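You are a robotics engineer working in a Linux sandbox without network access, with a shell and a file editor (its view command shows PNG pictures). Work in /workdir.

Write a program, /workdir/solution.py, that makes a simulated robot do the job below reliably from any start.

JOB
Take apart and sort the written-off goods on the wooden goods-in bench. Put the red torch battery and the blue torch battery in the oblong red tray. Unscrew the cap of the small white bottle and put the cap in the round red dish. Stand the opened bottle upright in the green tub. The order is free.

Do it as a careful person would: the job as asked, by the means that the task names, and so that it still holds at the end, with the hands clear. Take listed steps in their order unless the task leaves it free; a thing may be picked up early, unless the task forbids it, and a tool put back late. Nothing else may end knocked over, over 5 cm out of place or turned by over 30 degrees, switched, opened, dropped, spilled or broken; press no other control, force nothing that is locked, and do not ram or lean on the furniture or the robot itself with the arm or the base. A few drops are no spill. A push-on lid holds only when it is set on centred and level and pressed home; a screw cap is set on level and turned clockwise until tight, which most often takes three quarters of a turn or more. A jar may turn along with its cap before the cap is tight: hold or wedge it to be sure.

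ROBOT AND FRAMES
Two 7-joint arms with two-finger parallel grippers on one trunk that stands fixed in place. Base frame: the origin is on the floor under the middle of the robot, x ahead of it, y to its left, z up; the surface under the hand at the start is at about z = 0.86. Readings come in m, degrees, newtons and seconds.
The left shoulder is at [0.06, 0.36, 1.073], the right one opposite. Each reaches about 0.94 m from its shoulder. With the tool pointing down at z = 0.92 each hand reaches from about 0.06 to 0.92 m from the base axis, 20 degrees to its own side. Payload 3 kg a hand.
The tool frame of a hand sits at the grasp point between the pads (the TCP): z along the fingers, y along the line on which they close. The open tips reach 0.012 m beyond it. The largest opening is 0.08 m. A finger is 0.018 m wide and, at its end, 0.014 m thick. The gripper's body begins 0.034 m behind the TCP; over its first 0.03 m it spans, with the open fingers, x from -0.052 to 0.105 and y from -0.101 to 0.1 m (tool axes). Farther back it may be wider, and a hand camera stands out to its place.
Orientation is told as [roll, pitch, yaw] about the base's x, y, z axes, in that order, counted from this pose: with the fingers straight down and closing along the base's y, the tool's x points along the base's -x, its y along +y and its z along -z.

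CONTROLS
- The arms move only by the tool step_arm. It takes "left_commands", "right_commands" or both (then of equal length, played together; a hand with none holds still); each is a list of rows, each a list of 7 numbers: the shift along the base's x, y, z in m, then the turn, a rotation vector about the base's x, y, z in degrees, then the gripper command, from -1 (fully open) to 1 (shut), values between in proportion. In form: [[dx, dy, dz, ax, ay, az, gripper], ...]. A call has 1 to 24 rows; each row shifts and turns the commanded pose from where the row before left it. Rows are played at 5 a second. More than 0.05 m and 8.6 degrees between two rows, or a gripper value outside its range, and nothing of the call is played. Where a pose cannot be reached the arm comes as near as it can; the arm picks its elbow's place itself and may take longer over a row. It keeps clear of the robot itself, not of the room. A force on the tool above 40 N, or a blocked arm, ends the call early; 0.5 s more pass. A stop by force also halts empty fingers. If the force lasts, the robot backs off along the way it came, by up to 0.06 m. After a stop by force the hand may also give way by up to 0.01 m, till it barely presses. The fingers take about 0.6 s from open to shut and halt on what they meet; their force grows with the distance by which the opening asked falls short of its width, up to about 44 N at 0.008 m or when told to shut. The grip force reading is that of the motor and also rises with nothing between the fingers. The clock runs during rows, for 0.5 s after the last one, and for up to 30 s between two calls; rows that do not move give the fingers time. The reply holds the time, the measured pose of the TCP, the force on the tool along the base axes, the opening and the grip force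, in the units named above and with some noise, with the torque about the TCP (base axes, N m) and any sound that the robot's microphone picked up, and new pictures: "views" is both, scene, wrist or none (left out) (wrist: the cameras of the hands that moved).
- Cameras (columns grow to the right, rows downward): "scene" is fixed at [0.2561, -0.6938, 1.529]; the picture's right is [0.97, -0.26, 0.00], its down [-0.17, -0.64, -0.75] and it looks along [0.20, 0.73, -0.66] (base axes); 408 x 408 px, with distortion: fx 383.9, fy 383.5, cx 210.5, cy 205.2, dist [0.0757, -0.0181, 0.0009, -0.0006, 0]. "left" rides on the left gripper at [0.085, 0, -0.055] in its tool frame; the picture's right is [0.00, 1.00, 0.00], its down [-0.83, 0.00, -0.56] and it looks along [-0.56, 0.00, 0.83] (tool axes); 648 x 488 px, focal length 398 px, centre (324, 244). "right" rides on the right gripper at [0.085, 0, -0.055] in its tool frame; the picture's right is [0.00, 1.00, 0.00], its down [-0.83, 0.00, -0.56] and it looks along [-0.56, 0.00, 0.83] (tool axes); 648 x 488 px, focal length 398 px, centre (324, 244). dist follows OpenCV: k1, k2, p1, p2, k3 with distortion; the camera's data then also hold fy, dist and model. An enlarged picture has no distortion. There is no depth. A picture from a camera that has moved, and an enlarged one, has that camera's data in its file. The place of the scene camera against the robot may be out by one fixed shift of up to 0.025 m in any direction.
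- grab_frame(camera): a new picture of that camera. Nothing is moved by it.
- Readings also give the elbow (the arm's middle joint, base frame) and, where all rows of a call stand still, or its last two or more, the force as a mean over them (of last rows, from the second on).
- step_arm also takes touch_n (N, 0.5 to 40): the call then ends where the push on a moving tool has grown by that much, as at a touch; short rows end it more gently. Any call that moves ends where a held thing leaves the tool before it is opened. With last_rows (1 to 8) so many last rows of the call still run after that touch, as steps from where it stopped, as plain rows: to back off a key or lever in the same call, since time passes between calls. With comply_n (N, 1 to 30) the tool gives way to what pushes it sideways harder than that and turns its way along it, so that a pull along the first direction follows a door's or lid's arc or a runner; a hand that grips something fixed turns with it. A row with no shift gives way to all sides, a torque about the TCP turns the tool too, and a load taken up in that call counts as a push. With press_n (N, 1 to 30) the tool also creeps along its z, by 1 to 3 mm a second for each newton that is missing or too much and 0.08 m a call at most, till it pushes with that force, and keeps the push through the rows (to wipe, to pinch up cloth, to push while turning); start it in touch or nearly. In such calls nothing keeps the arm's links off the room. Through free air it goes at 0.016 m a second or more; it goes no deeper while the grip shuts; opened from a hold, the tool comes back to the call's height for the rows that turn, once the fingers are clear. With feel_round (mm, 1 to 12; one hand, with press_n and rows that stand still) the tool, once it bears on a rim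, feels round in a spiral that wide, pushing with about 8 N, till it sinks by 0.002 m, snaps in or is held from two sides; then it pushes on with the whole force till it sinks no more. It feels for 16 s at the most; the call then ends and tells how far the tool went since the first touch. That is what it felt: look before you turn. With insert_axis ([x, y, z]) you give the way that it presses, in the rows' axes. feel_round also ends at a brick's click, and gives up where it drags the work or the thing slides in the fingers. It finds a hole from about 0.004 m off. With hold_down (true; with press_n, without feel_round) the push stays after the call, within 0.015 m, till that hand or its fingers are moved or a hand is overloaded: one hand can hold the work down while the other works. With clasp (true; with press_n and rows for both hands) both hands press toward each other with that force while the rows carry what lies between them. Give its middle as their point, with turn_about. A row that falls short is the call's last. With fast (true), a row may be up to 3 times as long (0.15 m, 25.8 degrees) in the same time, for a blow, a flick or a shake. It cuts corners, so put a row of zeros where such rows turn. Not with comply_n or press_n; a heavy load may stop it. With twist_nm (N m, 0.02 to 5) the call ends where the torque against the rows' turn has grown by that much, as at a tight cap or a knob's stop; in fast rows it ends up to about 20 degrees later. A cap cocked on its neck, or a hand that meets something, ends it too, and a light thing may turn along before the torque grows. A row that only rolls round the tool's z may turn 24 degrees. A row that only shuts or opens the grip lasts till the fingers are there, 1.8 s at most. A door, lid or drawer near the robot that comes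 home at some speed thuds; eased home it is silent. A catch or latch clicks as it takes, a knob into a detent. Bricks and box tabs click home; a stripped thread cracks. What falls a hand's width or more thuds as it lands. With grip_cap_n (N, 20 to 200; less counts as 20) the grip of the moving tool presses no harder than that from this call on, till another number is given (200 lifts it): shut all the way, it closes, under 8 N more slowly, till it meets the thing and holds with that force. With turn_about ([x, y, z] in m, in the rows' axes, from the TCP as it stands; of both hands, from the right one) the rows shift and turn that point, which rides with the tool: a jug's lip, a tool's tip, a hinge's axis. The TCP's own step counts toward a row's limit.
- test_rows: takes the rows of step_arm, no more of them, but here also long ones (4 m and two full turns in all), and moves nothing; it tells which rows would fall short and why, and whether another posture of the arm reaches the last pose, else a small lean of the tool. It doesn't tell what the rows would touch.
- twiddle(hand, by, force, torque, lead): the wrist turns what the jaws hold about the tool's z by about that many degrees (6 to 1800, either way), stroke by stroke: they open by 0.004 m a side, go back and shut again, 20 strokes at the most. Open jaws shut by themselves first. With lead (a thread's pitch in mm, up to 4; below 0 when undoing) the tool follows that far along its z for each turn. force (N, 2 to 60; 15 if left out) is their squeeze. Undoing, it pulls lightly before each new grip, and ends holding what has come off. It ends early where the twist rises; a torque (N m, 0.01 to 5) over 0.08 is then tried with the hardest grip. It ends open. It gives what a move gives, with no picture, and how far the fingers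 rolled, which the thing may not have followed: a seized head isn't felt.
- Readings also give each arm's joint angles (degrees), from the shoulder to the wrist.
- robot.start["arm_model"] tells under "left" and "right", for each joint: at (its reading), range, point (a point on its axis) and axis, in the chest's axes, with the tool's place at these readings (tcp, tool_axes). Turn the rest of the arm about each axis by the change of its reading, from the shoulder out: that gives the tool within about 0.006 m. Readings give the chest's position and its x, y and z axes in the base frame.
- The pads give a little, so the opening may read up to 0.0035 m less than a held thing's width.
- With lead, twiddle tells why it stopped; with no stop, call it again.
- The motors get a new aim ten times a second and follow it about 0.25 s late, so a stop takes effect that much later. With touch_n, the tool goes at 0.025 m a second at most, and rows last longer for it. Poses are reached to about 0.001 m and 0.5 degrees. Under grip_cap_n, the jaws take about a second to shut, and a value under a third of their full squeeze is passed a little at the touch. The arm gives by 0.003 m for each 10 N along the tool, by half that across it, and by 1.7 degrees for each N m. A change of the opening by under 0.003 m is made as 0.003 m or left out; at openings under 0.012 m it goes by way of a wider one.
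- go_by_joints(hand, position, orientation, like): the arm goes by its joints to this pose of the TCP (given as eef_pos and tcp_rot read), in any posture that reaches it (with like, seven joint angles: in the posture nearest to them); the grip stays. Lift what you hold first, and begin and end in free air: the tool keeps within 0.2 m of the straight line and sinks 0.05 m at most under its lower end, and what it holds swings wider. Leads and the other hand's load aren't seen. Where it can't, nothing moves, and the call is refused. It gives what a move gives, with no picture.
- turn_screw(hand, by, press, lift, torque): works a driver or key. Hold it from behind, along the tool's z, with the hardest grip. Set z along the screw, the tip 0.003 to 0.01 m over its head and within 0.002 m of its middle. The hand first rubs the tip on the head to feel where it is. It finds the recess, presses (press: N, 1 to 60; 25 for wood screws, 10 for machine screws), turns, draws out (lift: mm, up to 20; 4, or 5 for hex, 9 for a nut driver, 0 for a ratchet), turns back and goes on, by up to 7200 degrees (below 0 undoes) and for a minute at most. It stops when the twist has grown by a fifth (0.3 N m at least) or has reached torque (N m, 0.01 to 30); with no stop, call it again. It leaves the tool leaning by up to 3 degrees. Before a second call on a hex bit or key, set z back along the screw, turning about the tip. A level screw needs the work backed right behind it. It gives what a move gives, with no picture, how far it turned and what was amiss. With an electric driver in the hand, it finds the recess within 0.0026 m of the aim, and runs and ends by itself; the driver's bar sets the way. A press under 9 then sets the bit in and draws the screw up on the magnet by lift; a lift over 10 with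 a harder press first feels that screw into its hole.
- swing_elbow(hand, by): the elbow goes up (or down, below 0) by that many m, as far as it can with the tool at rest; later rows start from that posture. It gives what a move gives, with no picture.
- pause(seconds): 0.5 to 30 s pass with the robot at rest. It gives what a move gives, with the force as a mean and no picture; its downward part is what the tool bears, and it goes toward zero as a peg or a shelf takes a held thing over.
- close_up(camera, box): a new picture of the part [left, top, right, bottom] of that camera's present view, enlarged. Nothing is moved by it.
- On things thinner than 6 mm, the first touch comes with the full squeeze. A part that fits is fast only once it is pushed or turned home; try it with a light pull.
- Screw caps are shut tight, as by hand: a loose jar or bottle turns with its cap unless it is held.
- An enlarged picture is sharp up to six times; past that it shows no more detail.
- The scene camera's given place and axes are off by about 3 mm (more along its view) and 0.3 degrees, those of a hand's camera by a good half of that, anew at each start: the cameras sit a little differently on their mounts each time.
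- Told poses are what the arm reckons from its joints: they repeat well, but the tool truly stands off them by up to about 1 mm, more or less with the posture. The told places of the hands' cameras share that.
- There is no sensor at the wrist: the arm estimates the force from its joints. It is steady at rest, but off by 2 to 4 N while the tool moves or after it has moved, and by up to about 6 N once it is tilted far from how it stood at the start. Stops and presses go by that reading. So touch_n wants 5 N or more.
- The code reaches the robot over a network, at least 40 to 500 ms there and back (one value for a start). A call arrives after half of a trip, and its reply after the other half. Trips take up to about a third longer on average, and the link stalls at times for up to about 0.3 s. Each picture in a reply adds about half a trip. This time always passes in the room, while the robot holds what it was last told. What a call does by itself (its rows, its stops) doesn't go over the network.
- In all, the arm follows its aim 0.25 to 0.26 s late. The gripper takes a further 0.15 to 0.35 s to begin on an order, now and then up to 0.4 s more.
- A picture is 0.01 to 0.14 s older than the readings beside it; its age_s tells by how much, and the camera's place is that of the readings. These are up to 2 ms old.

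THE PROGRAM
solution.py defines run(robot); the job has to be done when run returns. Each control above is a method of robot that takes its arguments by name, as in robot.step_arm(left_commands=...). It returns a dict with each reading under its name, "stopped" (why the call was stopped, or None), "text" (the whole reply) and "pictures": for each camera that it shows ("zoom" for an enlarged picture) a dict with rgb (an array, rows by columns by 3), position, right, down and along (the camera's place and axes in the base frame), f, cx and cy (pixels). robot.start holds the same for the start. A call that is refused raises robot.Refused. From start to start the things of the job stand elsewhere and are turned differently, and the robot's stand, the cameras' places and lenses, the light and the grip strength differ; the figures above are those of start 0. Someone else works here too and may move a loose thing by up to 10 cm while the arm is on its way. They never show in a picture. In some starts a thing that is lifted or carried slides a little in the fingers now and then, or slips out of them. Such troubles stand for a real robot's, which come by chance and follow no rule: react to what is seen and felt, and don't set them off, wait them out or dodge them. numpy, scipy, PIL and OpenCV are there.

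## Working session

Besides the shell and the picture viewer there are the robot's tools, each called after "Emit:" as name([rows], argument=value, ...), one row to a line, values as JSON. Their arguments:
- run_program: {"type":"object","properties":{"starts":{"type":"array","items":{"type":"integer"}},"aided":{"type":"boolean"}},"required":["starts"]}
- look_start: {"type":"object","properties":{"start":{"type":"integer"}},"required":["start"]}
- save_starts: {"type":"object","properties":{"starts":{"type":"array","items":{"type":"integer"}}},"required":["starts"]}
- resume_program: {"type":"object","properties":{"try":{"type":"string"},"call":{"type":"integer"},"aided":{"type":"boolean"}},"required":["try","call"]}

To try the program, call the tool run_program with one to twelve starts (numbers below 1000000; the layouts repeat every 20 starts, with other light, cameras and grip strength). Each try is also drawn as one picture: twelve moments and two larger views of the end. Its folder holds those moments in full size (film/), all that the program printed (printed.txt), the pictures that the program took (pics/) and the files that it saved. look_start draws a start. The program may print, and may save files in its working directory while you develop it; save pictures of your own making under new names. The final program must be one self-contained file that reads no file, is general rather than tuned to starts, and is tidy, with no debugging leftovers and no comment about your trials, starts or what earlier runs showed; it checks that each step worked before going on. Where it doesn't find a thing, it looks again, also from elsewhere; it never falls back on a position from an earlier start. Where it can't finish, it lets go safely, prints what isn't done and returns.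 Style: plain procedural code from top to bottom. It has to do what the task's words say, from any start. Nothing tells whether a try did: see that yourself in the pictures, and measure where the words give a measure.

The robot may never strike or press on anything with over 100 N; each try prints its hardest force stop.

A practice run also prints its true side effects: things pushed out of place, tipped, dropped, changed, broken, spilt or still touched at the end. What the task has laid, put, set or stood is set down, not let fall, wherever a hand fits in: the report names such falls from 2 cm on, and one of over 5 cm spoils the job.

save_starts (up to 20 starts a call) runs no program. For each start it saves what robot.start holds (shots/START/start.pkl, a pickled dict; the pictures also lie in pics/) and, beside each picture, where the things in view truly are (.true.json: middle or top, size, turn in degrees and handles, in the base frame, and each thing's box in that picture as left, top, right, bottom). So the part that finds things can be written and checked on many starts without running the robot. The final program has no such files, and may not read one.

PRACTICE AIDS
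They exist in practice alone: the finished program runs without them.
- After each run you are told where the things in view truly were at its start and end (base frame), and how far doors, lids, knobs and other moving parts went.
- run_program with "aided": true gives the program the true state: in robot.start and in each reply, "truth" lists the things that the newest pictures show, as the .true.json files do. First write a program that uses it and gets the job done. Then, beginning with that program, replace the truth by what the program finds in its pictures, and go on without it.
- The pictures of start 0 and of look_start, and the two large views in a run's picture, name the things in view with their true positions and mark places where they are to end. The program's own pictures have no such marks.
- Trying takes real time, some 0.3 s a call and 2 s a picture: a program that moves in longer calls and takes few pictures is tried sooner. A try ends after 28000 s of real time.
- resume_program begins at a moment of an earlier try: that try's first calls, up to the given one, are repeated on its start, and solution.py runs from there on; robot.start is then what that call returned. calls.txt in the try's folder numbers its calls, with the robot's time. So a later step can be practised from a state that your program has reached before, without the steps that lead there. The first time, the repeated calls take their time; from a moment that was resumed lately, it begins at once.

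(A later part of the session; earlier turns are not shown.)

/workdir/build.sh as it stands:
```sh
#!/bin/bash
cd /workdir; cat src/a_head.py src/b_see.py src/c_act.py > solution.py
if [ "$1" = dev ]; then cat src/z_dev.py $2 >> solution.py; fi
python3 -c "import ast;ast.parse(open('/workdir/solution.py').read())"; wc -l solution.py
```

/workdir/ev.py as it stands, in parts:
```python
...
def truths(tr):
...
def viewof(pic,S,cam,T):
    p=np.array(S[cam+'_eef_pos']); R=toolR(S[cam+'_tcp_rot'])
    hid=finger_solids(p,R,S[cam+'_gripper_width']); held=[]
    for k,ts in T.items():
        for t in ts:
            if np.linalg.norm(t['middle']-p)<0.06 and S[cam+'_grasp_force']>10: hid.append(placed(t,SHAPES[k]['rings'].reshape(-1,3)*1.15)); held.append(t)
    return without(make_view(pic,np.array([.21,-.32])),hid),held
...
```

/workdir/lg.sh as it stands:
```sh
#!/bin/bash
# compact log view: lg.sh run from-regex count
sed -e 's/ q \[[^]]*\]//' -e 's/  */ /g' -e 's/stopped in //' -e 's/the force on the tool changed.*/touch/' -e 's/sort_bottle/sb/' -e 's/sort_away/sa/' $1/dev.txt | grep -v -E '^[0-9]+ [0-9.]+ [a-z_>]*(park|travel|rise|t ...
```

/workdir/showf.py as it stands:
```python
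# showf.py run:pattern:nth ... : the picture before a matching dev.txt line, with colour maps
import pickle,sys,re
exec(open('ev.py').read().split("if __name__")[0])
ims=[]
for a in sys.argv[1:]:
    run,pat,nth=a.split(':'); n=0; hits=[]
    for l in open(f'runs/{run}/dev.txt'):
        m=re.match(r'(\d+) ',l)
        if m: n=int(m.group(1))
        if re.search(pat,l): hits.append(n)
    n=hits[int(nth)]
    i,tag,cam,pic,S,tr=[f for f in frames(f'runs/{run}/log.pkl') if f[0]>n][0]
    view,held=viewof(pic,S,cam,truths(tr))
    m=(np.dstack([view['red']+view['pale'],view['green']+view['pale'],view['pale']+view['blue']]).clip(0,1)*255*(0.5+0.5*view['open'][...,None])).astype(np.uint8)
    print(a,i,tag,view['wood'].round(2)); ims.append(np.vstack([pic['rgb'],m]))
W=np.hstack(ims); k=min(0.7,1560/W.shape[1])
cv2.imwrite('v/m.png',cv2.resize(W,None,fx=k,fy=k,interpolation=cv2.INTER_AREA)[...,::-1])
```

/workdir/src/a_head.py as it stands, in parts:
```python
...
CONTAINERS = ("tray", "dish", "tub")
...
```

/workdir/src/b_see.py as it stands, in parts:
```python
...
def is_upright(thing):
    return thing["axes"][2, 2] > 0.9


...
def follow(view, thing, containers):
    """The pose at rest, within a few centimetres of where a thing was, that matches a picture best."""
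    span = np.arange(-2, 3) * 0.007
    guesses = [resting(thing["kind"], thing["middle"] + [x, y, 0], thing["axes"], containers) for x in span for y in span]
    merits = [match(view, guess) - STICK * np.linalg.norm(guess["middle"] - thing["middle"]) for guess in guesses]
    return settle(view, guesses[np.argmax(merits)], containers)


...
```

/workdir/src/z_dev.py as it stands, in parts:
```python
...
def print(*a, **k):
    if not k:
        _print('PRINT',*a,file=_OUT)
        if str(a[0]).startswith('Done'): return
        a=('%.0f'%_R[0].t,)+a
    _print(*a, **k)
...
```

View /workdir/v/m.png

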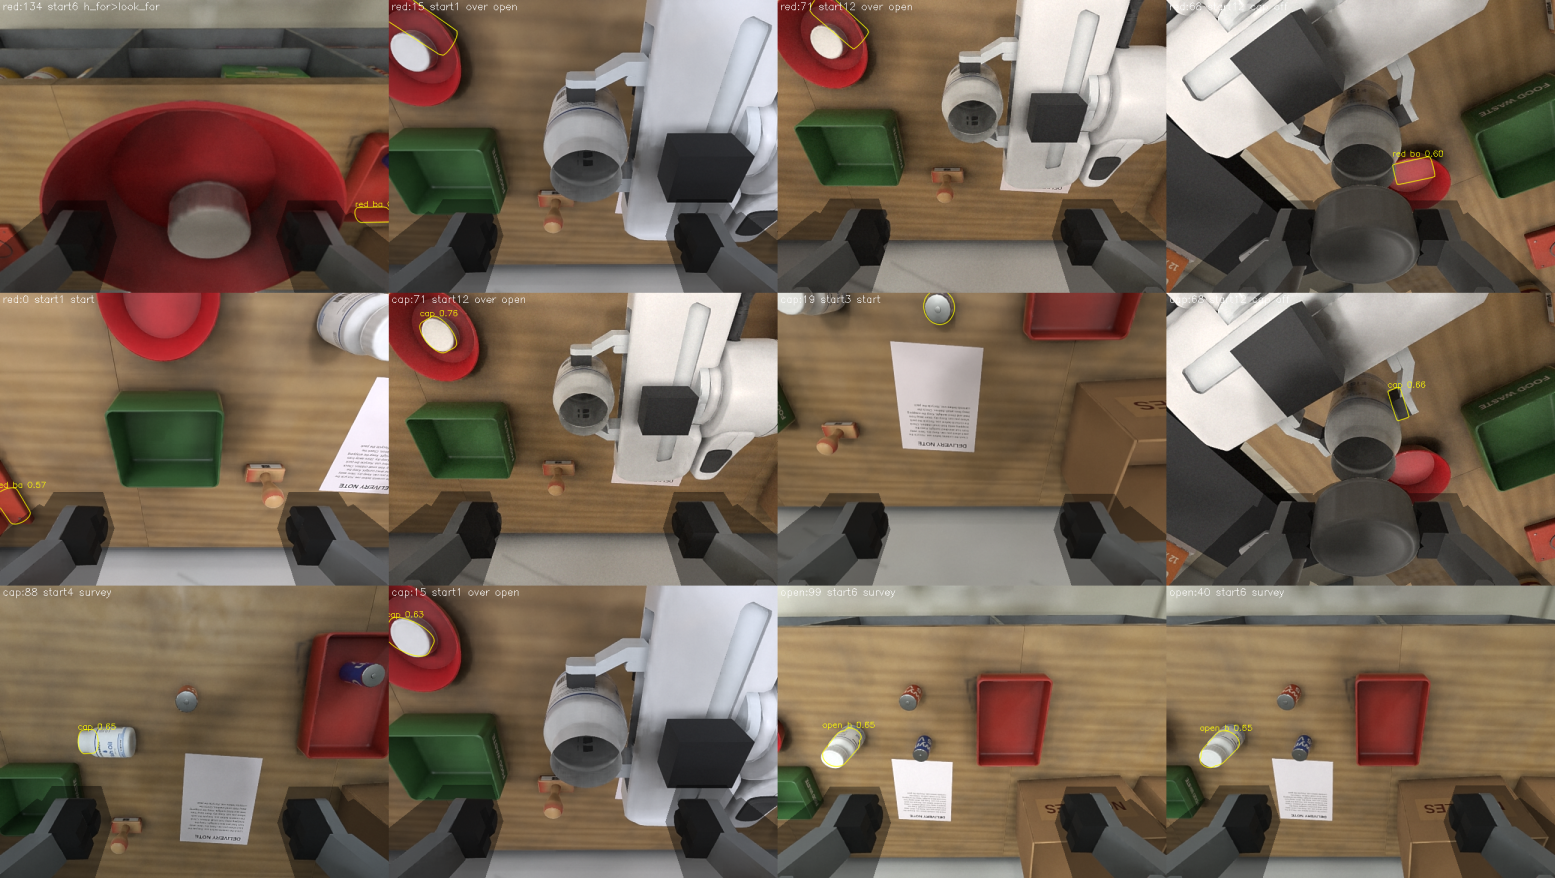

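```bash
cd /workdir && cat > /tmp/d2.py <<'E'
exec(open('ev.py').read().split("if __name__")[0])
ps,st,R=pickle.load(open('bm.pkl','rb')); F=[f for p in ps.split(',') for f in pickle.load(open(p,'rb'))][::st]
for k in (71,15,74):
    f=F[k]; T=truths(f['tr']); view,held=viewof(f['pic'],f['S'],f['cam'],T)
    print(k,f['tag'],[ (x['name'],x.get('centre'),x.get('tilt')) for x in f['tr'] if x['name'] in ('lid','ball dish')])
    for c in [r for r in R if r['k']==k and r['kind']=='cap'][0]['cs']: print('  ',c['middle'].round(3),is_upright(c),round(c['score'],2),c['e'])
    C=[T[c][0] for c in CONTAINERS if c in T]
    g=follow(view,T['cap'][0],C); print('  follow',g['middle'].round(3),g['score'])
E
python3 /tmp/d2.py
```

```text
71 over open [('ball dish', None, None), ('lid', [0.551, -0.15, 0.873], 0), ('ball dish', [0.55, -0.151, 0.878], 0)]
   [0.778 0.301 0.868] True 0.54 0.5044593640720737
   [ 0.55  -0.142  0.885] False 0.76 1.0076485292703896
  follow [ 0.553 -0.15   0.872] 0.48243993520736694
15 over open [('ball dish', None, None), ('lid', [0.45, -0.35, 0.873], 0), ('ball dish', [0.45, -0.349, 0.878], 0)]
   [0.763 0.188 0.868] True 0.54 0.6221738101206135
   [ 0.448 -0.343  0.885] False 0.63 1.006800735254368
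  follow [ 0.452 -0.352  0.872] 0.4371238350868225
74 survey [('ball dish', None, None), ('lid', [0.551, -0.15, 0.873], 0), ('ball dish', [0.55, -0.151, 0.878], 0)]
   [ 0.724 -0.164  0.872] True 0.54 0.17356554957709824
   [ 0.752 -0.196  0.885] False 0.55 1.2061965082148585
  follow [ 0.548 -0.155  0.872] 0.5100146532058716
```

```bash
cd /workdir && ./build.sh dev
```

```text
1031 solution.py
```

Emit:
run_program(starts=[3,9,10,11,13,14], aided=true)

```text
start 3: the program ran to its end; ended at 294 s after 183 calls; force stops 0; side effects: none; picture: runs/010_start3/film.png
truly, at the start (base frame, m): torch battery middle [0.37, 0.0, 0.89], turned 180.0 degrees; faulty goods tray top [0.43, 0.2, 0.864], turned -180.0 degrees; torch battery middle [0.49, 0.01, 0.89], turned 180.0 degrees; pill bottle middle [0.47, -0.15, 0.908], turned -180.0 degrees; ball dish top [0.45, -0.35, 0.864], turned 180.0 degrees; food waste tub top [0.62, -0.35, 0.863], turned -180.0 degrees; ball dish middle [0.45, -0.35, 0.878], turned 180.0 degrees; lid middle [0.47, -0.15, 0.95], turned 180.0 degrees; food waste tub middle [0.62, -0.35, 0.89], turned -180.0 degrees; delivery note middle [0.65, -0.01, 0.86], turned -94.0 degrees; rubber stamp middle [0.7, -0.2, 0.899], turned -90.0 degrees; faulty goods tray middle [0.43, 0.2, 0.882], turned -180.0 degrees; empty carton middle [0.7, 0.37, 0.95], turned -87.0 degrees
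truly, at the end (base frame, m): torch battery middle [0.447, 0.2, 0.894], turned -180.0 degrees; faulty goods tray top [0.43, 0.2, 0.864], turned -180.0 degrees; torch battery middle [0.389, 0.2, 0.894], turned 85.0 degrees; pill bottle middle [0.622, -0.351, 0.912], turned -165.0 degrees; ball dish top [0.45, -0.351, 0.864], turned -180.0 degrees; food waste tub top [0.62, -0.35, 0.863], turned 180.0 degrees; lid middle [0.452, -0.352, 0.873], turned -13.0 degrees; ball dish middle [0.45, -0.351, 0.878], turned -180.0 degrees; faulty goods tray middle [0.43, 0.2, 0.882], turned -180.0 degrees
166 Mishap: the blue battery is not where it was expected.
219 Mishap: the blue battery is not where it was expected.

start 9: the program ran to its end; ended at 273 s after 168 calls; force stops 0; side effects: none; picture: runs/010_start9/film.png
truly, at the start (base frame, m): torch battery middle [0.42, 0.05, 0.89], turned 180.0 degrees; faulty goods tray top [0.48, 0.25, 0.864], turned -180.0 degrees; torch battery middle [0.54, 0.06, 0.89], turned 180.0 degrees; pill bottle middle [0.52, -0.1, 0.908], turned -180.0 degrees; ball dish top [0.5, -0.3, 0.864], turned 180.0 degrees; food waste tub top [0.67, -0.3, 0.863], turned -180.0 degrees; lid middle [0.52, -0.1, 0.95], turned 180.0 degrees; ball dish middle [0.5, -0.3, 0.878], turned 180.0 degrees; food waste tub middle [0.67, -0.3, 0.89], turned -180.0 degrees; rubber stamp middle [0.75, -0.15, 0.899], turned -90.0 degrees; faulty goods tray middle [0.48, 0.25, 0.882], turned -180.0 degrees; delivery note middle [0.7, 0.04, 0.86], turned -94.0 degrees; empty carton middle [0.75, 0.42, 0.95], turned -87.0 degrees; can press ram middle [0.719, -0.65, 1.091], slid to 0.0 (shut 0.0, open 0.105)
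truly, at the end (base frame, m): torch battery middle [0.497, 0.248, 0.894], turned 180.0 degrees; faulty goods tray top [0.48, 0.25, 0.864], turned -180.0 degrees; torch battery middle [0.436, 0.249, 0.894], turned -139.0 degrees; pill bottle middle [0.668, -0.304, 0.912], turned 179.0 degrees; ball dish top [0.5, -0.3, 0.864], turned 180.0 degrees; food waste tub top [0.67, -0.3, 0.863], turned 180.0 degrees; lid middle [0.499, -0.304, 0.873], turned -29.0 degrees; ball dish middle [0.5, -0.3, 0.878], turned 180.0 degrees; faulty goods tray middle [0.48, 0.25, 0.882], turned -180.0 degrees
truly, parts that move: can press ram slides from 0 (shut) to 105 (open) mm: 0 at the start, 0 to 0 on the way, 0 at the end; can press lever turns from 0 (shut) to 135 (open) degrees: 0 at the start, 0 to 0 on the way, 0 at the end
168 Mishap: the blue battery is not where it was expected.

start 10: the program ran to its end; ended at 328 s after 183 calls; force stops 0; side effects: none; picture: runs/010_start10/film.png
truly, at the start (base frame, m): torch battery middle [0.37, 0.15, 0.89], turned 180.0 degrees; faulty goods tray top [0.43, 0.35, 0.864], turned 180.0 degrees; torch battery middle [0.49, 0.16, 0.89], turned 180.0 degrees; pill bottle middle [0.47, 0.0, 0.908], turned 180.0 degrees; ball dish top [0.45, -0.2, 0.864], turned 180.0 degrees; food waste tub top [0.62, -0.2, 0.863], turned 180.0 degrees; empty carton middle [0.7, 0.52, 0.95], turned -87.0 degrees; faulty goods tray middle [0.43, 0.35, 0.882], turned 180.0 degrees; delivery note middle [0.65, 0.14, 0.86], turned -94.0 degrees; food waste tub middle [0.62, -0.2, 0.89], turned 180.0 degrees; lid middle [0.47, 0.0, 0.95], turned 180.0 degrees; rubber stamp middle [0.7, -0.05, 0.899], turned -90.0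 degrees; ball dish middle [0.45, -0.2, 0.878], turned 180.0 degrees; can press ram middle [0.669, -0.55, 1.091], slid to 0.0 (shut 0.0, open 0.105)
truly, at the end (base frame, m): torch battery middle [0.388, 0.349, 0.894], turned 179.0 degrees; faulty goods tray top [0.43, 0.35, 0.864], turned 180.0 degrees; torch battery middle [0.449, 0.349, 0.894], turned 180.0 degrees; pill bottle middle [0.619, -0.2, 0.912], turned -165.0 degrees; ball dish top [0.45, -0.2, 0.864], turned 180.0 degrees; food waste tub top [0.62, -0.2, 0.863], turned 180.0 degrees; faulty goods tray middle [0.43, 0.35, 0.882], turned 180.0 degrees; can press ram middle [0.669, -0.55, 1.091], slid to 0.0 (shut 0.0, open 0.105); lid middle [0.448, -0.201, 0.873], turned -16.0 degrees
truly, parts that move: can press ram slides from 0 (shut) to 105 (open) mm: 0 at the start, 0 to 0 on the way, 0 at the end
260 Mishap: the red battery slipped out of the left hand.

start 11: the program ran to its end; ended at 903 s after 566 calls; force stops 0; side effects: none; picture: runs/010_start11/film.png
truly, at the start (base frame, m): torch battery middle [0.37, 0.05, 0.89], turned 180.0 degrees; faulty goods tray top [0.43, 0.25, 0.864], turned -180.0 degrees; torch battery middle [0.49, 0.06, 0.89], turned 180.0 degrees; pill bottle middle [0.47, -0.1, 0.908], turned -180.0 degrees; ball dish top [0.45, -0.3, 0.864], turned 180.0 degrees; food waste tub top [0.62, -0.3, 0.863], turned -180.0 degrees; faulty goods tray middle [0.43, 0.25, 0.882], turned -180.0 degrees; food waste tub middle [0.62, -0.3, 0.89], turned -180.0 degrees; lid middle [0.47, -0.1, 0.95], turned 180.0 degrees; ball dish middle [0.45, -0.3, 0.878], turned 180.0 degrees; delivery note middle [0.65, 0.04, 0.86], turned -94.0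 degrees; rubber stamp middle [0.7, -0.15, 0.899], turned -90.0 degrees; can press ram middle [0.669, -0.65, 1.091], slid to 0.0 (shut 0.0, open 0.105); empty carton middle [0.7, 0.42, 0.95], turned -87.0 degrees; can press lever middle [0.765, -0.673, 1.202], turned to 0.0 degrees (shut 0.0, open 135.0)
truly, at the end (base frame, m): torch battery middle [0.445, 0.252, 0.894], turned -180.0 degrees; faulty goods tray top [0.43, 0.25, 0.864], turned -180.0 degrees; torch battery middle [0.384, 0.252, 0.881], turned -90.0 degrees; pill bottle middle [0.599, -0.298, 0.912], turned 80.0 degrees; ball dish top [0.45, -0.3, 0.864], turned 180.0 degrees; food waste tub top [0.62, -0.3, 0.863], turned -180.0 degrees; ball dish middle [0.45, -0.3, 0.878], turned 180.0 degrees; lid middle [0.599, -0.298, 0.954], turned 80.0 degrees; faulty goods tray middle [0.43, 0.25, 0.882], turned -180.0 degrees; can press ram middle [0.669, -0.65, 1.091], slid to 0.0 (shut 0.0, open 0.105)
truly, parts that move: can press ram slides from 0 (shut) to 105 (open) mm: 0 at the start, 0 to 0 on the way, 0 at the end; can press lever turns from 0 (shut) to 135 (open) degrees: 0 at the start, 0 to 0 on the way, 0 at the end
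38 Mishap: the bottle slipped out of the right hand.
64 Mishap: the blue battery slipped out of the left hand.
137 Mishap: the bottle slipped out of the right hand.
279 Mishap: the bottle is not where it was expected.
338 Mishap: the cap is not where it was expected.
404 Mishap: the cap is not where it was expected.
470 Mishap: the cap is not where it was expected.
486 Mishap: the bottle is not where it was expected.
552 Mishap: the cap is not where it was expected.
576 Mishap: the bottle is not where it was expected.
639 Mishap: the cap is not where it was expected.
654 Mishap: the bottle is not where it was expected.
721 Mishap: the cap is not where it was expected.
745 Mishap: the bottle is not where it was expected.
808 Mishap: the cap is not where it was expected.
825 Mishap: the bottle is not where it was expected.
892 Mishap: the cap is not where it was expected.
902 Not done: the bottle into the tub.
902 Not done: the cap into the dish.

start 13: the program ran to its end; ended at 396 s after 252 calls; force stops 0; side effects: cell red was dropped, not set down; torch battery was let fall 7 cm into its place; picture: runs/010_start13/film.png
truly, at the start (base frame, m): torch battery middle [0.37, 0.1, 0.89], turned 180.0 degrees; faulty goods tray top [0.43, 0.3, 0.864], turned 180.0 degrees; torch battery middle [0.49, 0.11, 0.89], turned 180.0 degrees; pill bottle middle [0.47, -0.05, 0.908], turned 180.0 degrees; ball dish top [0.45, -0.25, 0.864], turned 180.0 degrees; food waste tub top [0.62, -0.25, 0.863], turned 180.0 degrees; food waste tub middle [0.62, -0.25, 0.89], turned 180.0 degrees; ball dish middle [0.45, -0.25, 0.878], turned 180.0 degrees; lid middle [0.47, -0.05, 0.95], turned 180.0 degrees; faulty goods tray middle [0.43, 0.3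, 0.882], turned 180.0 degrees; empty carton middle [0.7, 0.47, 0.95], turned -87.0 degrees; rubber stamp middle [0.7, -0.1, 0.899], turned -90.0 degrees; delivery note middle [0.65, 0.09, 0.86], turned -94.0 degrees; can press ram middle [0.669, -0.6, 1.091], slid to 0.0 (shut 0.0, open 0.105)
truly, at the end (base frame, m): torch battery middle [0.371, 0.048, 0.877], turned 180.0 degrees; faulty goods tray top [0.43, 0.3, 0.864], turned 180.0 degrees; torch battery middle [0.444, 0.299, 0.894], turned -180.0 degrees; pill bottle middle [0.616, -0.251, 0.912], turned -165.0 degrees; ball dish top [0.45, -0.25, 0.864], turned 180.0 degrees; food waste tub top [0.62, -0.25, 0.863], turned 180.0 degrees; faulty goods tray middle [0.43, 0.3, 0.882], turned 180.0 degrees; can press ram middle [0.669, -0.6, 1.091], slid to 0.0 (shut 0.0, open 0.105); lid middle [0.449, -0.252, 0.873], turned -16.0 degrees; ball dish middle [0.45, -0.25, 0.878], turned 180.0 degrees
truly, parts that move: can press ram slides from 0 (shut) to 105 (open) mm: 0 at the start, 0 to 0 on the way, 0 at the end
224 Mishap: the red battery slipped out of the left hand.
243 Mishap: the red battery is not where it was expected.
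265 Mishap: the red battery is not where it was expected.
288 Mishap: the red battery is not where it was expected.
310 Mishap: the red battery is not where it was expected.
332 Mishap: the red battery is not where it was expected.
354 Mishap: the red battery is not where it was expected.
376 Mishap: the red battery is not where it was expected.
396 Not done: the red battery into the tray.

start 14: the program ran to its end; ended at 292 s after 156 calls; force stops 0; side effects: none; picture: runs/010_start14/film.png
truly, at the start (base frame, m): torch battery middle [0.47, 0.15, 0.89], turned 180.0 degrees; faulty goods tray top [0.53, 0.35, 0.864], turned 180.0 degrees; torch battery middle [0.59, 0.16, 0.89], turned 180.0 degrees; pill bottle middle [0.57, 0.0, 0.908], turned 180.0 degrees; ball dish top [0.55, -0.2, 0.864], turned 180.0 degrees; food waste tub top [0.72, -0.2, 0.863], turned 180.0 degrees; ball dish middle [0.55, -0.2, 0.878], turned 180.0 degrees; lid middle [0.57, 0.0, 0.95], turned 180.0 degrees; faulty goods tray middle [0.53, 0.35, 0.882], turned 180.0 degrees; food waste tub middle [0.72, -0.2, 0.89], turned 180.0 degrees; delivery note middle [0.75, 0.14, 0.86], turned -94.0 degrees; can press ram middle [0.769, -0.55, 1.091], slid to 0.0 (shut 0.0, open 0.105); empty carton middle [0.8, 0.52, 0.95], turned -87.0 degrees
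truly, at the end (base frame, m): torch battery middle [0.484, 0.353, 0.894], turned -180.0 degrees; faulty goods tray top [0.53, 0.35, 0.864], turned 180.0 degrees; torch battery middle [0.544, 0.351, 0.894], turned 180.0 degrees; pill bottle middle [0.721, -0.2, 0.912], turned -164.0 degrees; ball dish top [0.55, -0.2, 0.864], turned 180.0 degrees; faulty goods tray middle [0.53, 0.35, 0.882], turned 180.0 degrees
truly, parts that move: can press ram slides from 0 (shut) to 105 (open) mm: 0 at the start, 0 to 0 on the way, 0 at the end
```

```bash
cd /workdir && ./lg.sh runs/010_start11 '^1 ' 125
```

```text
(no output)
```

View /workdir/runs/010_start11/film.png

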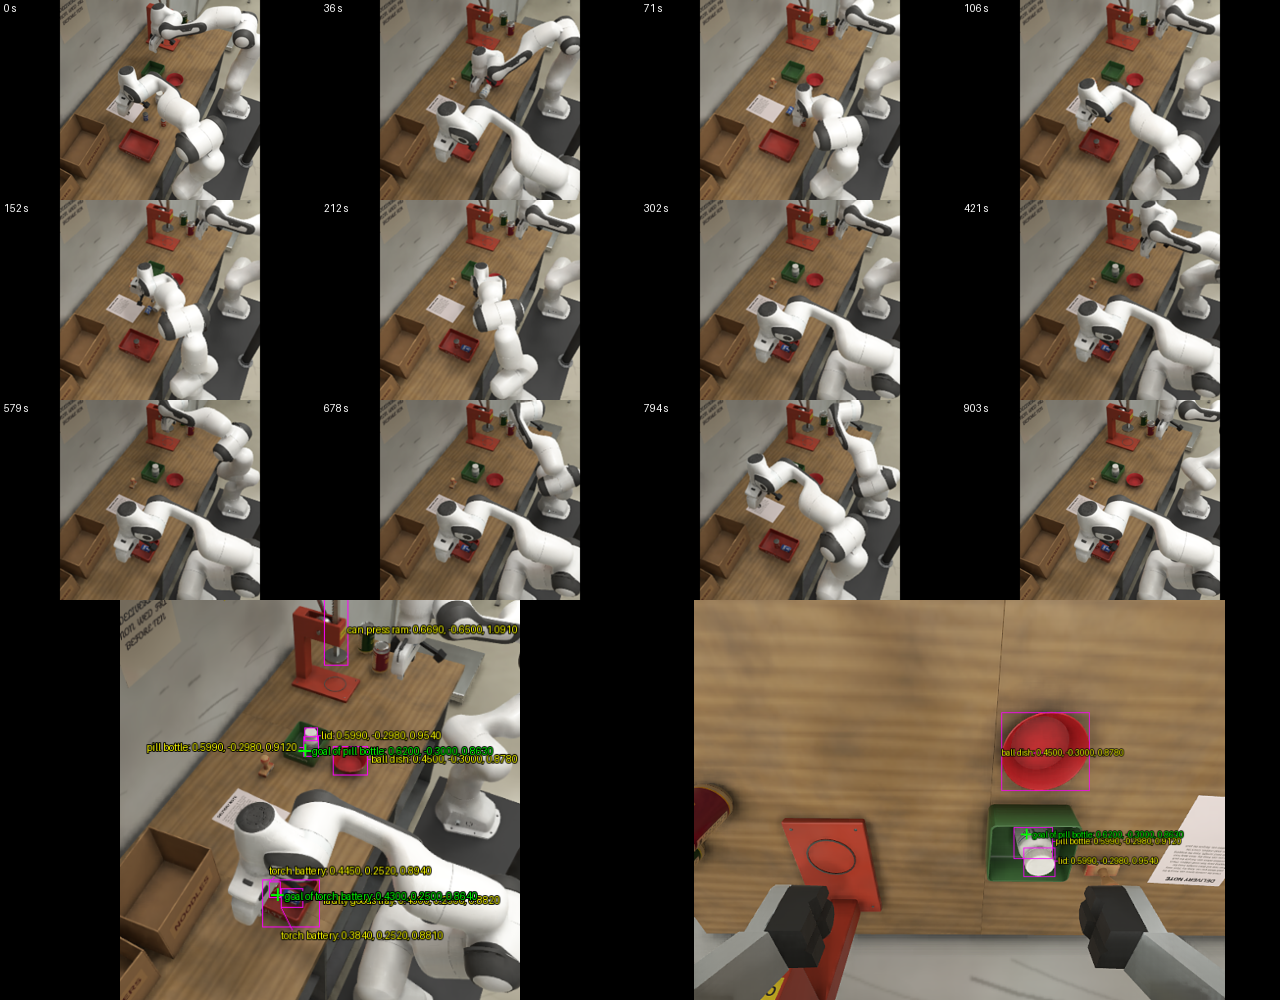

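```bash
cd /workdir && ./lg.sh runs/010_start11 'note' 200 | grep -v -E "^ note .* -$" | awk 'NR<=32 || NR>=75' | head -110
```

```text
 note tray [0.4285 0.251 0.882 ] U 0.85 err [-1 1 0] tilt 0
 note dish [ 0.4465 -0.3 0.8775] U 0.9 err [-3 0 -1] tilt 0
 note tub [ 0.6175 -0.3005 0.8895] U 0.96 
 note bottle [ 0.4695 -0.1 0.909 ] U 0.94 err [0 0 0] tilt 0
 note bottle [ 0.467 -0.101 0.909] U 0.94 err [-3 -1 0] tilt 0
 note blue battery [0.489 0.0605 0.8892] U 0.89 err [-1 1 -1] tilt 0
 note blue battery [0.4855 0.058 0.8892] U 0.97 err [-4 -2 -1] tilt 0
 note red battery [0.369 0.0495 0.8892] U 0.72 err [-1 0 -1] tilt 0
 note red battery [0.3665 0.0485 0.8892] U 0.87 err [-3 -1 -1] tilt 0
10 20.8 sb>fetch>pick R [0.4665, -0.1015, 1.0685] yaw 0 F [-1.1, -1.1, -0.2] w 0.08 g 0.1 
 track bottle [ 0.4665 -0.101 0.909 ] U 0.97 err [-3 -1 0] tilt 0 off 0.5
13 23.6 sb>fetch>pick R [0.4661, -0.1009, 1.0676] yaw 0 F [-0.8, -1.2, -0.8] w 0.0701 g 0.1 
14 25.1 sb>fetch>pick R [0.4671, -0.1009, 0.988] yaw 0 F [-2.0, 0.6, 0.2] w 0.0701 g 0.1 
 track bottle [ 0.4665 -0.101 0.909 ] U 0.96 err [-3 -1 0] tilt 0 off 0.0
17 27.5 sb>fetch>pick R [0.4662, -0.1014, 0.988] yaw 0 F [-1.4, 0.0, 0.2] w 0.0701 g 0.1 
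18 29.8 sb>fetch>pick R [0.4662, -0.1003, 0.9527] yaw 0 F [-0.9, 0.7, 0.8] w 0.0701 g 0.2 
 track bottle [ 0.467 -0.101 0.909] U 0.9 err [-3 -1 0] tilt 0 off 0.5
21 33.7 pick>close_on_top>close_on R [0.4663, -0.1002, 0.9527] yaw 0 F [-0.8, 0.8, 1.4] w 0.0437 g 22.5 
23 36.4 fetch>pick>rise R [0.4661, -0.0997, 1.0369] yaw 0 F [-1.8, -0.2, 0.0] w 0.0387 g 0.2 STOP row 5 (right hand): the held thing left the tool; th
PRINT Mishap: the bottle slipped out of the right hand.
27 46.5 sa>fetch>pick L [0.4854, 0.0582, 1.0288] yaw 0 F [0.0, -0.9, 0.0] w 0.08 g 0.1 
 track blue battery [0.4885 0.0605 0.8892] U 0.93 err [-1 1 -1] tilt 0 off 3.9
30 49.3 sa>fetch>pick L [0.4876, 0.0605, 1.0292] yaw 0 F [-0.6, -0.9, 0.1] w 0.0589 g 0.0 
31 50.6 sa>fetch>pick L [0.4887, 0.0606, 0.9476] yaw 0 F [-0.3, -0.6, 1.4] w 0.0589 g 0.1 
 track blue battery [0.4885 0.0615 0.8892] U 0.86 err [-1 2 -1] tilt 0 off 1.0
34 53.0 sa>fetch>pick L [0.4889, 0.0611, 0.949] yaw 0 F [0.0, -1.1, 1.2] w 0.0589 g 0.1 
35 55.7 sa>fetch>pick L [0.4887, 0.0616, 0.8996] yaw 0 F [-0.3, -1.4, 1.0] w 0.0589 g 0.1 
 track blue battery [0.489 0.061 0.8892] U 0.83 err [-1 1 -1] tilt 0 off 0.7
38 59.6 fetch>pick>close_on L [0.4888, 0.0617, 0.8998] yaw 0 F [-0.3, -1.2, 0.7] w 0.0329 g 22.6 
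40 62.6 fetch>pick>rise L [0.4883, 0.0615, 1.0049] yaw 0 F [-0.4, -1.1, 1.1] w 0.0279 g 0.0 STOP row 7 (left hand): the held thing left the tool; the 
PRINT Mishap: the blue battery slipped out of the left hand.
43 66.8 sa>fetch>pick L [0.3663, 0.0484, 1.0285] yaw 0 F [-0.5, -1.4, 0.9] w 0.08 g 0.1 
117 173.9 sa>put L [0.3835, 0.2524, 0.9569] yaw 0 F [0.1, -0.8, -0.7] w 0.0322 g 26.1 
 track tray [0.4285 0.252 0.882 ] U 0.61 err [-1 2 0] tilt 0 off 0.0
120 179.5 sa>put>lower L [0.383, 0.2519, 0.8887] yaw 0 F [-0.4, -1.2, -1.1] w 0.0322 g 25.9 
121 181.5 sa>put>lower L [0.3835, 0.2517, 0.8841] yaw 0 F [0.1, -0.3, 1.5] w 0.0322 g 26.2 STOP row 7 (left hand): touch
123 184.6 sa>put>let_go L [0.3835, 0.2517, 0.8841] yaw 0 F [0.3, -1.0, 0.6] w 0.048 g 0.0 
124 186.5 sa>put>let_go L [0.383, 0.2521, 0.9335] yaw 0 F [0.6, -0.9, -0.8] w 0.048 g 0.0 
 track tray [0.429 0.252 0.882] U 0.83 err [-1 2 0] tilt 0 off 0.5
 track blue battery [0.3816 0.2517 0.8804] L177 0.85 err [-2 0 -1] tilt 90 off 4.7
 note bottle [ 0.4515 -0.064 0.886 ] L83 0.93 err [-4 -1 0] tilt 90
136 206.1 sb>fetch>pick L [0.4491, -0.0891, 1.0222] yaw 63 F [-0.7, -2.0, 0.3] w 0.08 g 0.0 
 track bottle [ 0.453 -0.0635 0.886 ] L84 0.94 err [-2 0 0] tilt 90 off 1.6
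139 208.6 sb>fetch>pick L [0.4505, -0.0877, 1.0221] yaw 63 F [-1.9, -0.4, 0.4] w 0.08 g 0.1 
140 209.9 sb>fetch>pick L [0.4504, -0.0884, 0.9419] yaw 63 F [-0.1, -1.9, 0.0] w 0.08 g 0.0 
 track bottle [ 0.453 -0.0635 0.886 ] L84 0.9 err [-2 0 0] tilt 90 off 0.0
143 212.3 sb>fetch>pick L [0.4503, -0.0885, 0.9421] yaw 63 F [-0.2, -2.1, -0.2] w 0.08 g 0.1 
144 215.2 sb>fetch>pick L [0.4503, -0.0887, 0.888] yaw 62 F [-0.6, -0.5, 1.4] w 0.08 g 0.0 
 track bottle [ 0.453 -0.0635 0.886 ] L84 0.61 err [-2 0 0] tilt 90 off 0.0
147 218.9 fetch>pick>close_on L [0.45, -0.0887, 0.8876] yaw 63 F [0.1, -0.7, 1.4] w 0.0499 g 21.4 
152 233.0 sb L [0.4664, -0.1007, 1.0554] yaw 89 F [-2.0, -0.9, -1.4] w 0.0493 g 25.9 
 in holder bottle [ 0.4665 -0.1044 1.0829] U 0.55 err [-2 -1 -6] tilt 3 axis [ 0.37 -0.07 0.92]
156 239.3 sb>take_top R [0.4828, -0.1075, 1.1535] yaw 0 F [-0.3, -0.1, 1.1] w 0.067 g 0.1 
157 241.2 sb>take_top R [0.4832, -0.1078, 1.1231] yaw 0 F [-2.0, 0.8, 0.5] w 0.067 g 0.0 
158 243.9 take_top>close_on_top>close_on R [0.4838, -0.1073, 1.1242] yaw 0 F [1.1, 2.1, 2.4] w 0.0378 g 26.0 
160 247.2 sb>release_body L [0.4667, -0.1008, 1.0544] yaw 36 F [-2.8, -2.1, -1.1] w 0.0797 g 0.0 
 track tub [ 0.6165 -0.3005 0.8895] U 0.75 err [-3 0 -1] tilt 0 off 1.0
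168 261.8 sb>put R [0.6166, -0.3009, 1.0753] yaw 0 F [-0.2, -1.0, 1.0] w 0.0366 g 25.4 
169 263.1 sb>put R [0.6163, -0.3006, 1.0348] yaw 0 F [-0.2, 0.3, 0.8] w 0.0366 g 26.6 
 track tub [ 0.6175 -0.301 0.8895] U 0.75 err [-2 -1 -1] tilt 0 off 1.1
172 268.7 sb>put>lower R [0.6166, -0.3004, 0.9667] yaw 0 F [-2.1, -0.8, -0.1] w 0.0366 g 25.8 
173 271.0 sb>put>lower R [0.6164, -0.3004, 0.9554] yaw 0 F [-1.2, -0.1, -0.3] w 0.0366 g 25.3 
174 272.4 sb>put>let_go R [0.6164, -0.3005, 0.9556] yaw 0 F [-1.2, -0.3, -0.2] w 0.0536 g 0.0 
175 274.3 sb>put>let_go R [0.6162, -0.3002, 1.0056] yaw 0 F [-2.5, -0.9, -2.2] w 0.0536 g 0.0 
 track tub [ 0.617 -0.3005 0.8895] U 0.93 err [-3 0 -1] tilt 0 off 0.7
 track FAILED bottle [ 0.6011 -0.2981 0.907 ] U 0.41 err [4 0 0] tilt 0
PRINT Mishap: the bottle is not where it was expected.
 note cap [ 0.682 -0.319 0.868] U 0.64 err [ 83 -21 -86] tilt 0
214 336.6 sa>fetch>pick R [0.6811, -0.319, 0.9855] yaw 0 F [-0.3, -0.3, 1.3] w 0.0794 g 0.1 
 track FAILED cap [ 0.682 -0.319 0.868] U 0.0 err [ 83 -21 -86] tilt 0
PRINT Mishap: the cap is not where it was expected.
 note cap [ 0.682 -0.3195 0.868 ] U 0.64 err [ 83 -21 -86] tilt 0
255 402.6 sa>fetch>pick R [0.6825, -0.3197, 0.9858] yaw 0 F [-0.5, -0.8, -0.7] w 0.0794 g 0.1 
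 track FAILED cap [ 0.682 -0.3195 0.868 ] U 0.0 err [ 83 -21 -86] tilt 0
PRINT Mishap: the cap is not where it was expected.
 note cap [ 0.682 -0.32 0.868] U 0.62 err [ 83 -22 -86] tilt 0
296 468.6 sa>fetch>pick R [0.6819, -0.3202, 0.9864] yaw 0 F [-0.3, 0.3, 2.7] w 0.0794 g 0.0 
 track FAILED cap [ 0.682 -0.32 0.868] U 0.0 err [ 83 -22 -86] tilt 0
PRINT Mishap: the cap is not where it was expected.
 note bottle [ 0.6115 -0.2885 0.89 ] L-142 0.72 err [ 9 6 -22] tilt 0
305 484.5 sb>fetch>pick R [0.6277, -0.2774, 1.0264] yaw -152 F [-0.8, 0.8, -0.3] w 0.0794 g 0.0 
 track FAILED bottle [ 0.597 -0.2835 0.89 ] L-131 0.26 err [ -5 11 -22] tilt 0
PRINT Mishap: the bottle is not where it was expected.
 note cap [ 0.682 -0.3195 0.868 ] U 0.65 err [ 83 -21 -86] tilt 0
346 550.6 sa>fetch>pick R [0.6826, -0.3196, 0.9858] yaw 0 F [-0.2, -0.1, 0.0] w 0.0794 g 0.2 
 track FAILED cap [ 0.682 -0.3195 0.868 ] U 0.0 err [ 83 -21 -86] tilt 0
PRINT Mishap: the cap is not where it was expected.
 note bottle [ 0.607 -0.292 0.89 ] L-145 0.69 err [ 4 3 -22] tilt 0
 note bottle [ 0.634 -0.308 0.89 ] L-12 0.76 err [ 40 -11 -22] tilt 0
362 574.9 sb>fetch>pick R [0.6157, -0.3038, 1.0258] yaw -13 F [-1.7, 0.8, -0.4] w 0.0794 g 0.1 
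 track FAILED bottle [ 0.627 -0.306 0.89 ] L-10 0.28 err [ 33 -9 -22] tilt 0
PRINT Mishap: the bottle is not where it was expected.
 note cap [ 0.681 -0.32 0.868] U 0.63 err [ 82 -22 -86] tilt 0
402 637.4 sa>fetch>pick R [0.6807, -0.32, 0.9859] yaw 0 F [-0.9, 0.2, 1.0] w 0.0794 g 0.0 
 track FAILED cap [ 0.681 -0.32 0.868] U 0.0 err [ 82 -22 -86] tilt 0
PRINT Mishap: the cap is not where it was expected.
 note bottle [ 0.607 -0.29 0.89 ] L-137 0.72 err [ 4 5 -22] tilt 0
411 653.1 sb>fetch>pick R [0.6208, -0.2773, 1.0253] yaw -153 F [-0.8, -0.2, -0.5] w 0.0794 g 0.1 
 track FAILED bottle [ 0.596 -0.283 0.89 ] L-132 0.24 err [ -6 11 -22] tilt 0
PRINT Mishap: the bottle is not where it was expected.
 note cap [ 0.681 -0.32 0.868] U 0.64 err [ 82 -22 -86] tilt 0
452 720.1 sa>fetch>pick R [0.6808, -0.3206, 0.9862] yaw 0 F [-1.1, 0.3, 1.1] w 0.0794 g 0.0 
 track FAILED cap [ 0.681 -0.32 0.868] U 0.0 err [ 82 -22 -86] tilt 0
PRINT Mishap: the cap is not where it was expected.
 note bottle [ 0.608 -0.2915 0.89 ] L-145 0.69 err [ 5 4 -22] tilt 0
 note bottle [ 0.6335 -0.308 0.89 ] L-12 0.76 err [ 39 -11 -22] tilt 0
```

```bash
cd /workdir && ./lg.sh runs/010_start11 'note' 200 | grep -v -E "^ note .* -$" | awk 'NR>32 && NR<75' | grep -E "sb|bottle|PRINT"; grep -E "^(149|150|151|152|153) " runs/010_start11/dev.txt | cut -c1-200; python3 showf.py '010_start11:track bottle.*L84 0.61:0' '010_start11:in holder:0' '010_start11:track FAILED bottle:0'
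```

```text
 note bottle [ 0.45 -0.177 0.886] L-90 0.93 err [-3 -2 0] tilt 90
79 119.5 sb>fetch>pick R [0.4502, -0.1526, 1.0224] yaw -85 F [-0.8, 1.0, -0.4] w 0.08 g 0.0 
 track bottle [ 0.451 -0.174 0.886] L-90 0.95 err [-2 1 0] tilt 90 off 3.2
82 121.9 sb>fetch>pick R [0.4511, -0.1487, 1.0216] yaw -85 F [-1.8, -0.7, -0.1] w 0.08 g 0.0 
83 123.2 sb>fetch>pick R [0.4514, -0.1484, 0.9421] yaw -84 F [-1.1, -0.1, -0.2] w 0.08 g 0.0 
 track bottle [ 0.4515 -0.1735 0.886 ] L-89 0.9 err [-2 1 0] tilt 90 off 0.7
86 125.6 sb>fetch>pick R [0.4514, -0.1484, 0.9423] yaw -84 F [-1.0, -0.2, -0.7] w 0.08 g 0.1 
87 128.5 sb>fetch>pick R [0.4512, -0.1487, 0.8878] yaw -85 F [-1.4, 0.6, 1.0] w 0.08 g 0.2 
 track bottle [ 0.452 -0.1735 0.886 ] L-88 0.61 err [-1 1 0] tilt 90 off 0.5
PRINT Mishap: the bottle slipped out of the right hand.
149 222.2 fetch>pick>rise L [0.4504, -0.0883, 1.0077] yaw 63 F [-0.3, -0.2, -1.2] w 0.0493 g 25.9 q [28, 12, 22, 113, -6, 56, 115] 
150 227.3 sort_bottle>turn_level>travel L [0.4679, 0.1994, 1.1751] yaw -90 F [0.3, -2.1, -2.1] w 0.0493 g 25.8 q [22, -22, -1, 126, 0, 76, -68] 
151 230.7 sort_bottle>turn_level L [0.4673, 0.1192, 1.1352] yaw 166 F [-1.8, -2.5, -3.1] w 0.0493 g 25.8 q [46, -17, -38, 146, 89, 76, -134] 
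152 233.0 sort_bottle L [0.4664, -0.1007, 1.0554] yaw 89 F [-2.0, -0.9, -1.4] w 0.0493 g 25.9 q [58, 10, -24, 132, 121, 71, -145] 
153 236.2 sort_bottle>take_top>travel R [0.4667, -0.1004, 1.1946] yaw 0 F [-1.2, -2.5, 0.9] w 0.08 g 0.0 q [3, -16, 26, 116, 7, 79, 27] 
010_start11:track bottle.*L84 0.61:0 146 sort_bottle>fetch>pick [ 0.17 -0.32]
010_start11:in holder:0 155 take_top>see_in_holder>see_in_holder [ 0.26 -0.39]
010_start11:track FAILED bottle:0 179 put>confirm>look_into [ 0.26 -0.39]
```

View /workdir/v/m.png

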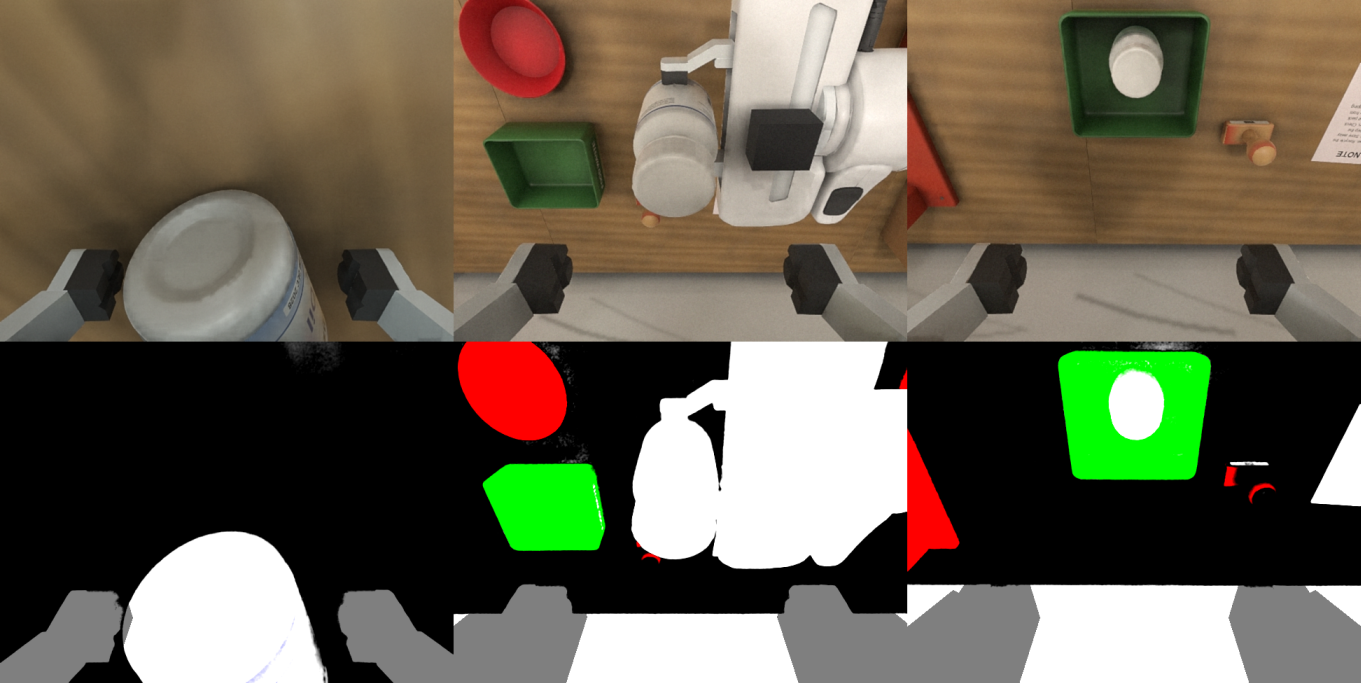

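```bash
cd /workdir && ./lg.sh runs/010_start13 'track red' 32 | grep -v -E "^ note .* -$"; grep -E "blue|PRINT" runs/010_start3/dev.txt | head -14; python3 showf.py '010_start13:note red battery \[:2' '010_start13:track FAILED red:0' '010_start3:track FAILED blue:0' '010_start3:track FAILED blue:1'
```

```text
 track red battery [0.3665 0.1 0.8892] U 0.82 err [-3 0 -1] tilt 0 off 4.3
118 208.8 sa>fetch>pick L [0.3673, 0.1001, 1.0291] yaw 0 F [0.5, -0.2, 0.1] w 0.0639 g 0.1 
119 210.1 sa>fetch>pick L [0.3659, 0.0997, 0.9483] yaw 0 F [1.0, 0.4, 0.5] w 0.0589 g 0.0 
 track red battery [0.3675 0.1 0.8892] U 0.88 err [-2 0 -1] tilt 0 off 1.0
122 212.5 sa>fetch>pick L [0.3674, 0.1002, 0.9476] yaw 0 F [-1.2, 0.3, 0.3] w 0.0589 g 0.0 
123 215.1 sa>fetch>pick L [0.3681, 0.0999, 0.9004] yaw 0 F [1.2, 0.9, 0.5] w 0.0589 g 0.0 
 track red battery [0.368 0.1 0.8892] U 0.8 err [-2 0 -1] tilt 0 off 0.5
126 219.3 fetch>pick>close_on L [0.3681, 0.1, 0.9005] yaw 0 F [1.2, 0.9, 0.4] w 0.0329 g 21.4 
128 222.2 fetch>pick>rise L [0.3677, 0.1, 1.0043] yaw 0 F [0.9, -0.2, 0.1] w 0.0248 g 0.1 STOP row 7 (left hand): the held thing left the tool; the co
PRINT Mishap: the red battery slipped out of the left hand.
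 note red battery [0.368 0.048 0.8764] L90 0.84 err [-3 0 -1] tilt 90
134 232.2 sa>fetch>pick L [0.3678, 0.0477, 1.0025] yaw -89 F [0.8, 0.9, 0.0] w 0.0798 g 0.2 
 track red battery [0.371 0.0535 0.8764] L89 0.8 err [ 0 6 -1] tilt 90 off 6.3
137 235.2 sa>fetch>pick L [0.3715, 0.0535, 1.0029] yaw -90 F [1.2, 0.6, 0.8] w 0.0637 g 0.0 
138 236.4 sa>fetch>pick L [0.3705, 0.0539, 0.9394] yaw -90 F [-0.6, 0.8, -0.3] w 0.0587 g 0.1 
 track red battery [0.371 0.0515 0.8764] L88 0.77 err [ 0 4 -1] tilt 90 off 2.0
141 238.6 sa>fetch>pick L [0.3708, 0.0511, 0.94] yaw -91 F [1.0, 1.4, -1.0] w 0.0587 g 0.1 
142 241.9 sa>fetch>pick L [0.3713, 0.0513, 0.8794] yaw -91 F [1.5, 1.1, -0.3] w 0.0587 g 0.0 
 track FAILED red battery [0.371 0.054 0.8764] L89 0.42 err [ 0 6 -1] tilt 90
PRINT Mishap: the red battery is not where it was expected.
 note red battery [0.368 0.049 0.8764] L91 0.84 err [-3 1 -1] tilt 90
150 254.6 sa>fetch>pick L [0.3678, 0.0485, 1.0025] yaw -89 F [0.1, 0.4, 0.3] w 0.0798 g 0.0 
 track red battery [0.371 0.0535 0.8764] L90 0.8 err [ 0 6 -1] tilt 90 off 5.4
153 257.3 sa>fetch>pick L [0.3711, 0.0535, 1.0028] yaw -89 F [1.5, 0.2, 0.1] w 0.0605 g 0.1 
154 258.6 sa>fetch>pick L [0.3711, 0.0533, 0.9402] yaw -90 F [-0.2, 0.2, 0.2] w 0.0605 g 0.1 
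 track red battery [0.3715 0.051 0.8764] L88 0.78 err [ 1 3 -1] tilt 90 off 2.5
157 260.8 sa>fetch>pick L [0.3716, 0.0514, 0.94] yaw -91 F [0.4, 0.8, 0.5] w 0.0605 g 0.1 
158 264.0 sa>fetch>pick L [0.3718, 0.0511, 0.8795] yaw -91 F [1.7, 0.4, 0.2] w 0.0605 g 0.2 
 track FAILED red battery [0.3705 0.058 0.8764] L88 0.4 err [ 0 10 -1] tilt 90
PRINT Mishap: the red battery is not where it was expected.
 note red battery [0.368 0.0485 0.8764] L91 0.85 err [-3 1 -1] tilt 90
166 276.4 sa>fetch>pick L [0.3692, 0.0491, 1.0026] yaw -88 F [1.6, 0.8, -1.7] w 0.08 g 0.1 
     note blue battery [0.49   0.013  0.8892] U 0.9 err [ 0  3 -1] tilt 0
     note blue battery [0.4895 0.0075 0.8892] U 0.97 err [ 0 -2 -1] tilt 0
     track blue battery [0.49   0.01   0.8892] U 0.88 err [ 0  0 -1] tilt 0 off 2.5
     track FAILED blue battery [0.49   0.01   0.8892] U 0.0 err [ 14 -88  -1] tilt 0
PRINT Mishap: the blue battery is not where it was expected.
     note blue battery [0.477  0.0995 0.8892] U 0.71 err [ 1  2 -1] tilt 0
     track FAILED blue battery [0.477  0.0945 0.8892] U 0.17 err [ 1 -3 -1] tilt 0
PRINT Mishap: the blue battery is not where it was expected.
     note blue battery [0.4765 0.1    0.8892] U 0.63 err [ 1  2 -1] tilt 0
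     note blue battery [0.4765 0.0995 0.8892] U 0.76 err [ 1  2 -1] tilt 0
     note blue battery [0.476  0.096  0.8892] U 0.95 err [ 0 -2 -1] tilt 0
     track blue battery [0.475  0.098  0.8892] U 0.9 err [-1  0 -1] tilt 0 off 2.2
     track blue battery [0.4745 0.096  0.8892] U 0.76 err [-1 -2 -1] tilt 0 off 2.1
     track blue battery [0.475  0.098  0.8892] U 0.82 err [-1  0 -1] tilt 0 off 2.1
010_start13:note red battery \[:2 132 find [ 0.2  -0.32]
010_start13:track FAILED red:0 144 sort_away>fetch>pick [ 0.21 -0.31]
010_start3:track FAILED blue:0 89 sort_away>fetch>pick [ 0.21 -0.35]
010_start3:track FAILED blue:1 129 sort_away>fetch>pick [ 0.19 -0.29]
```

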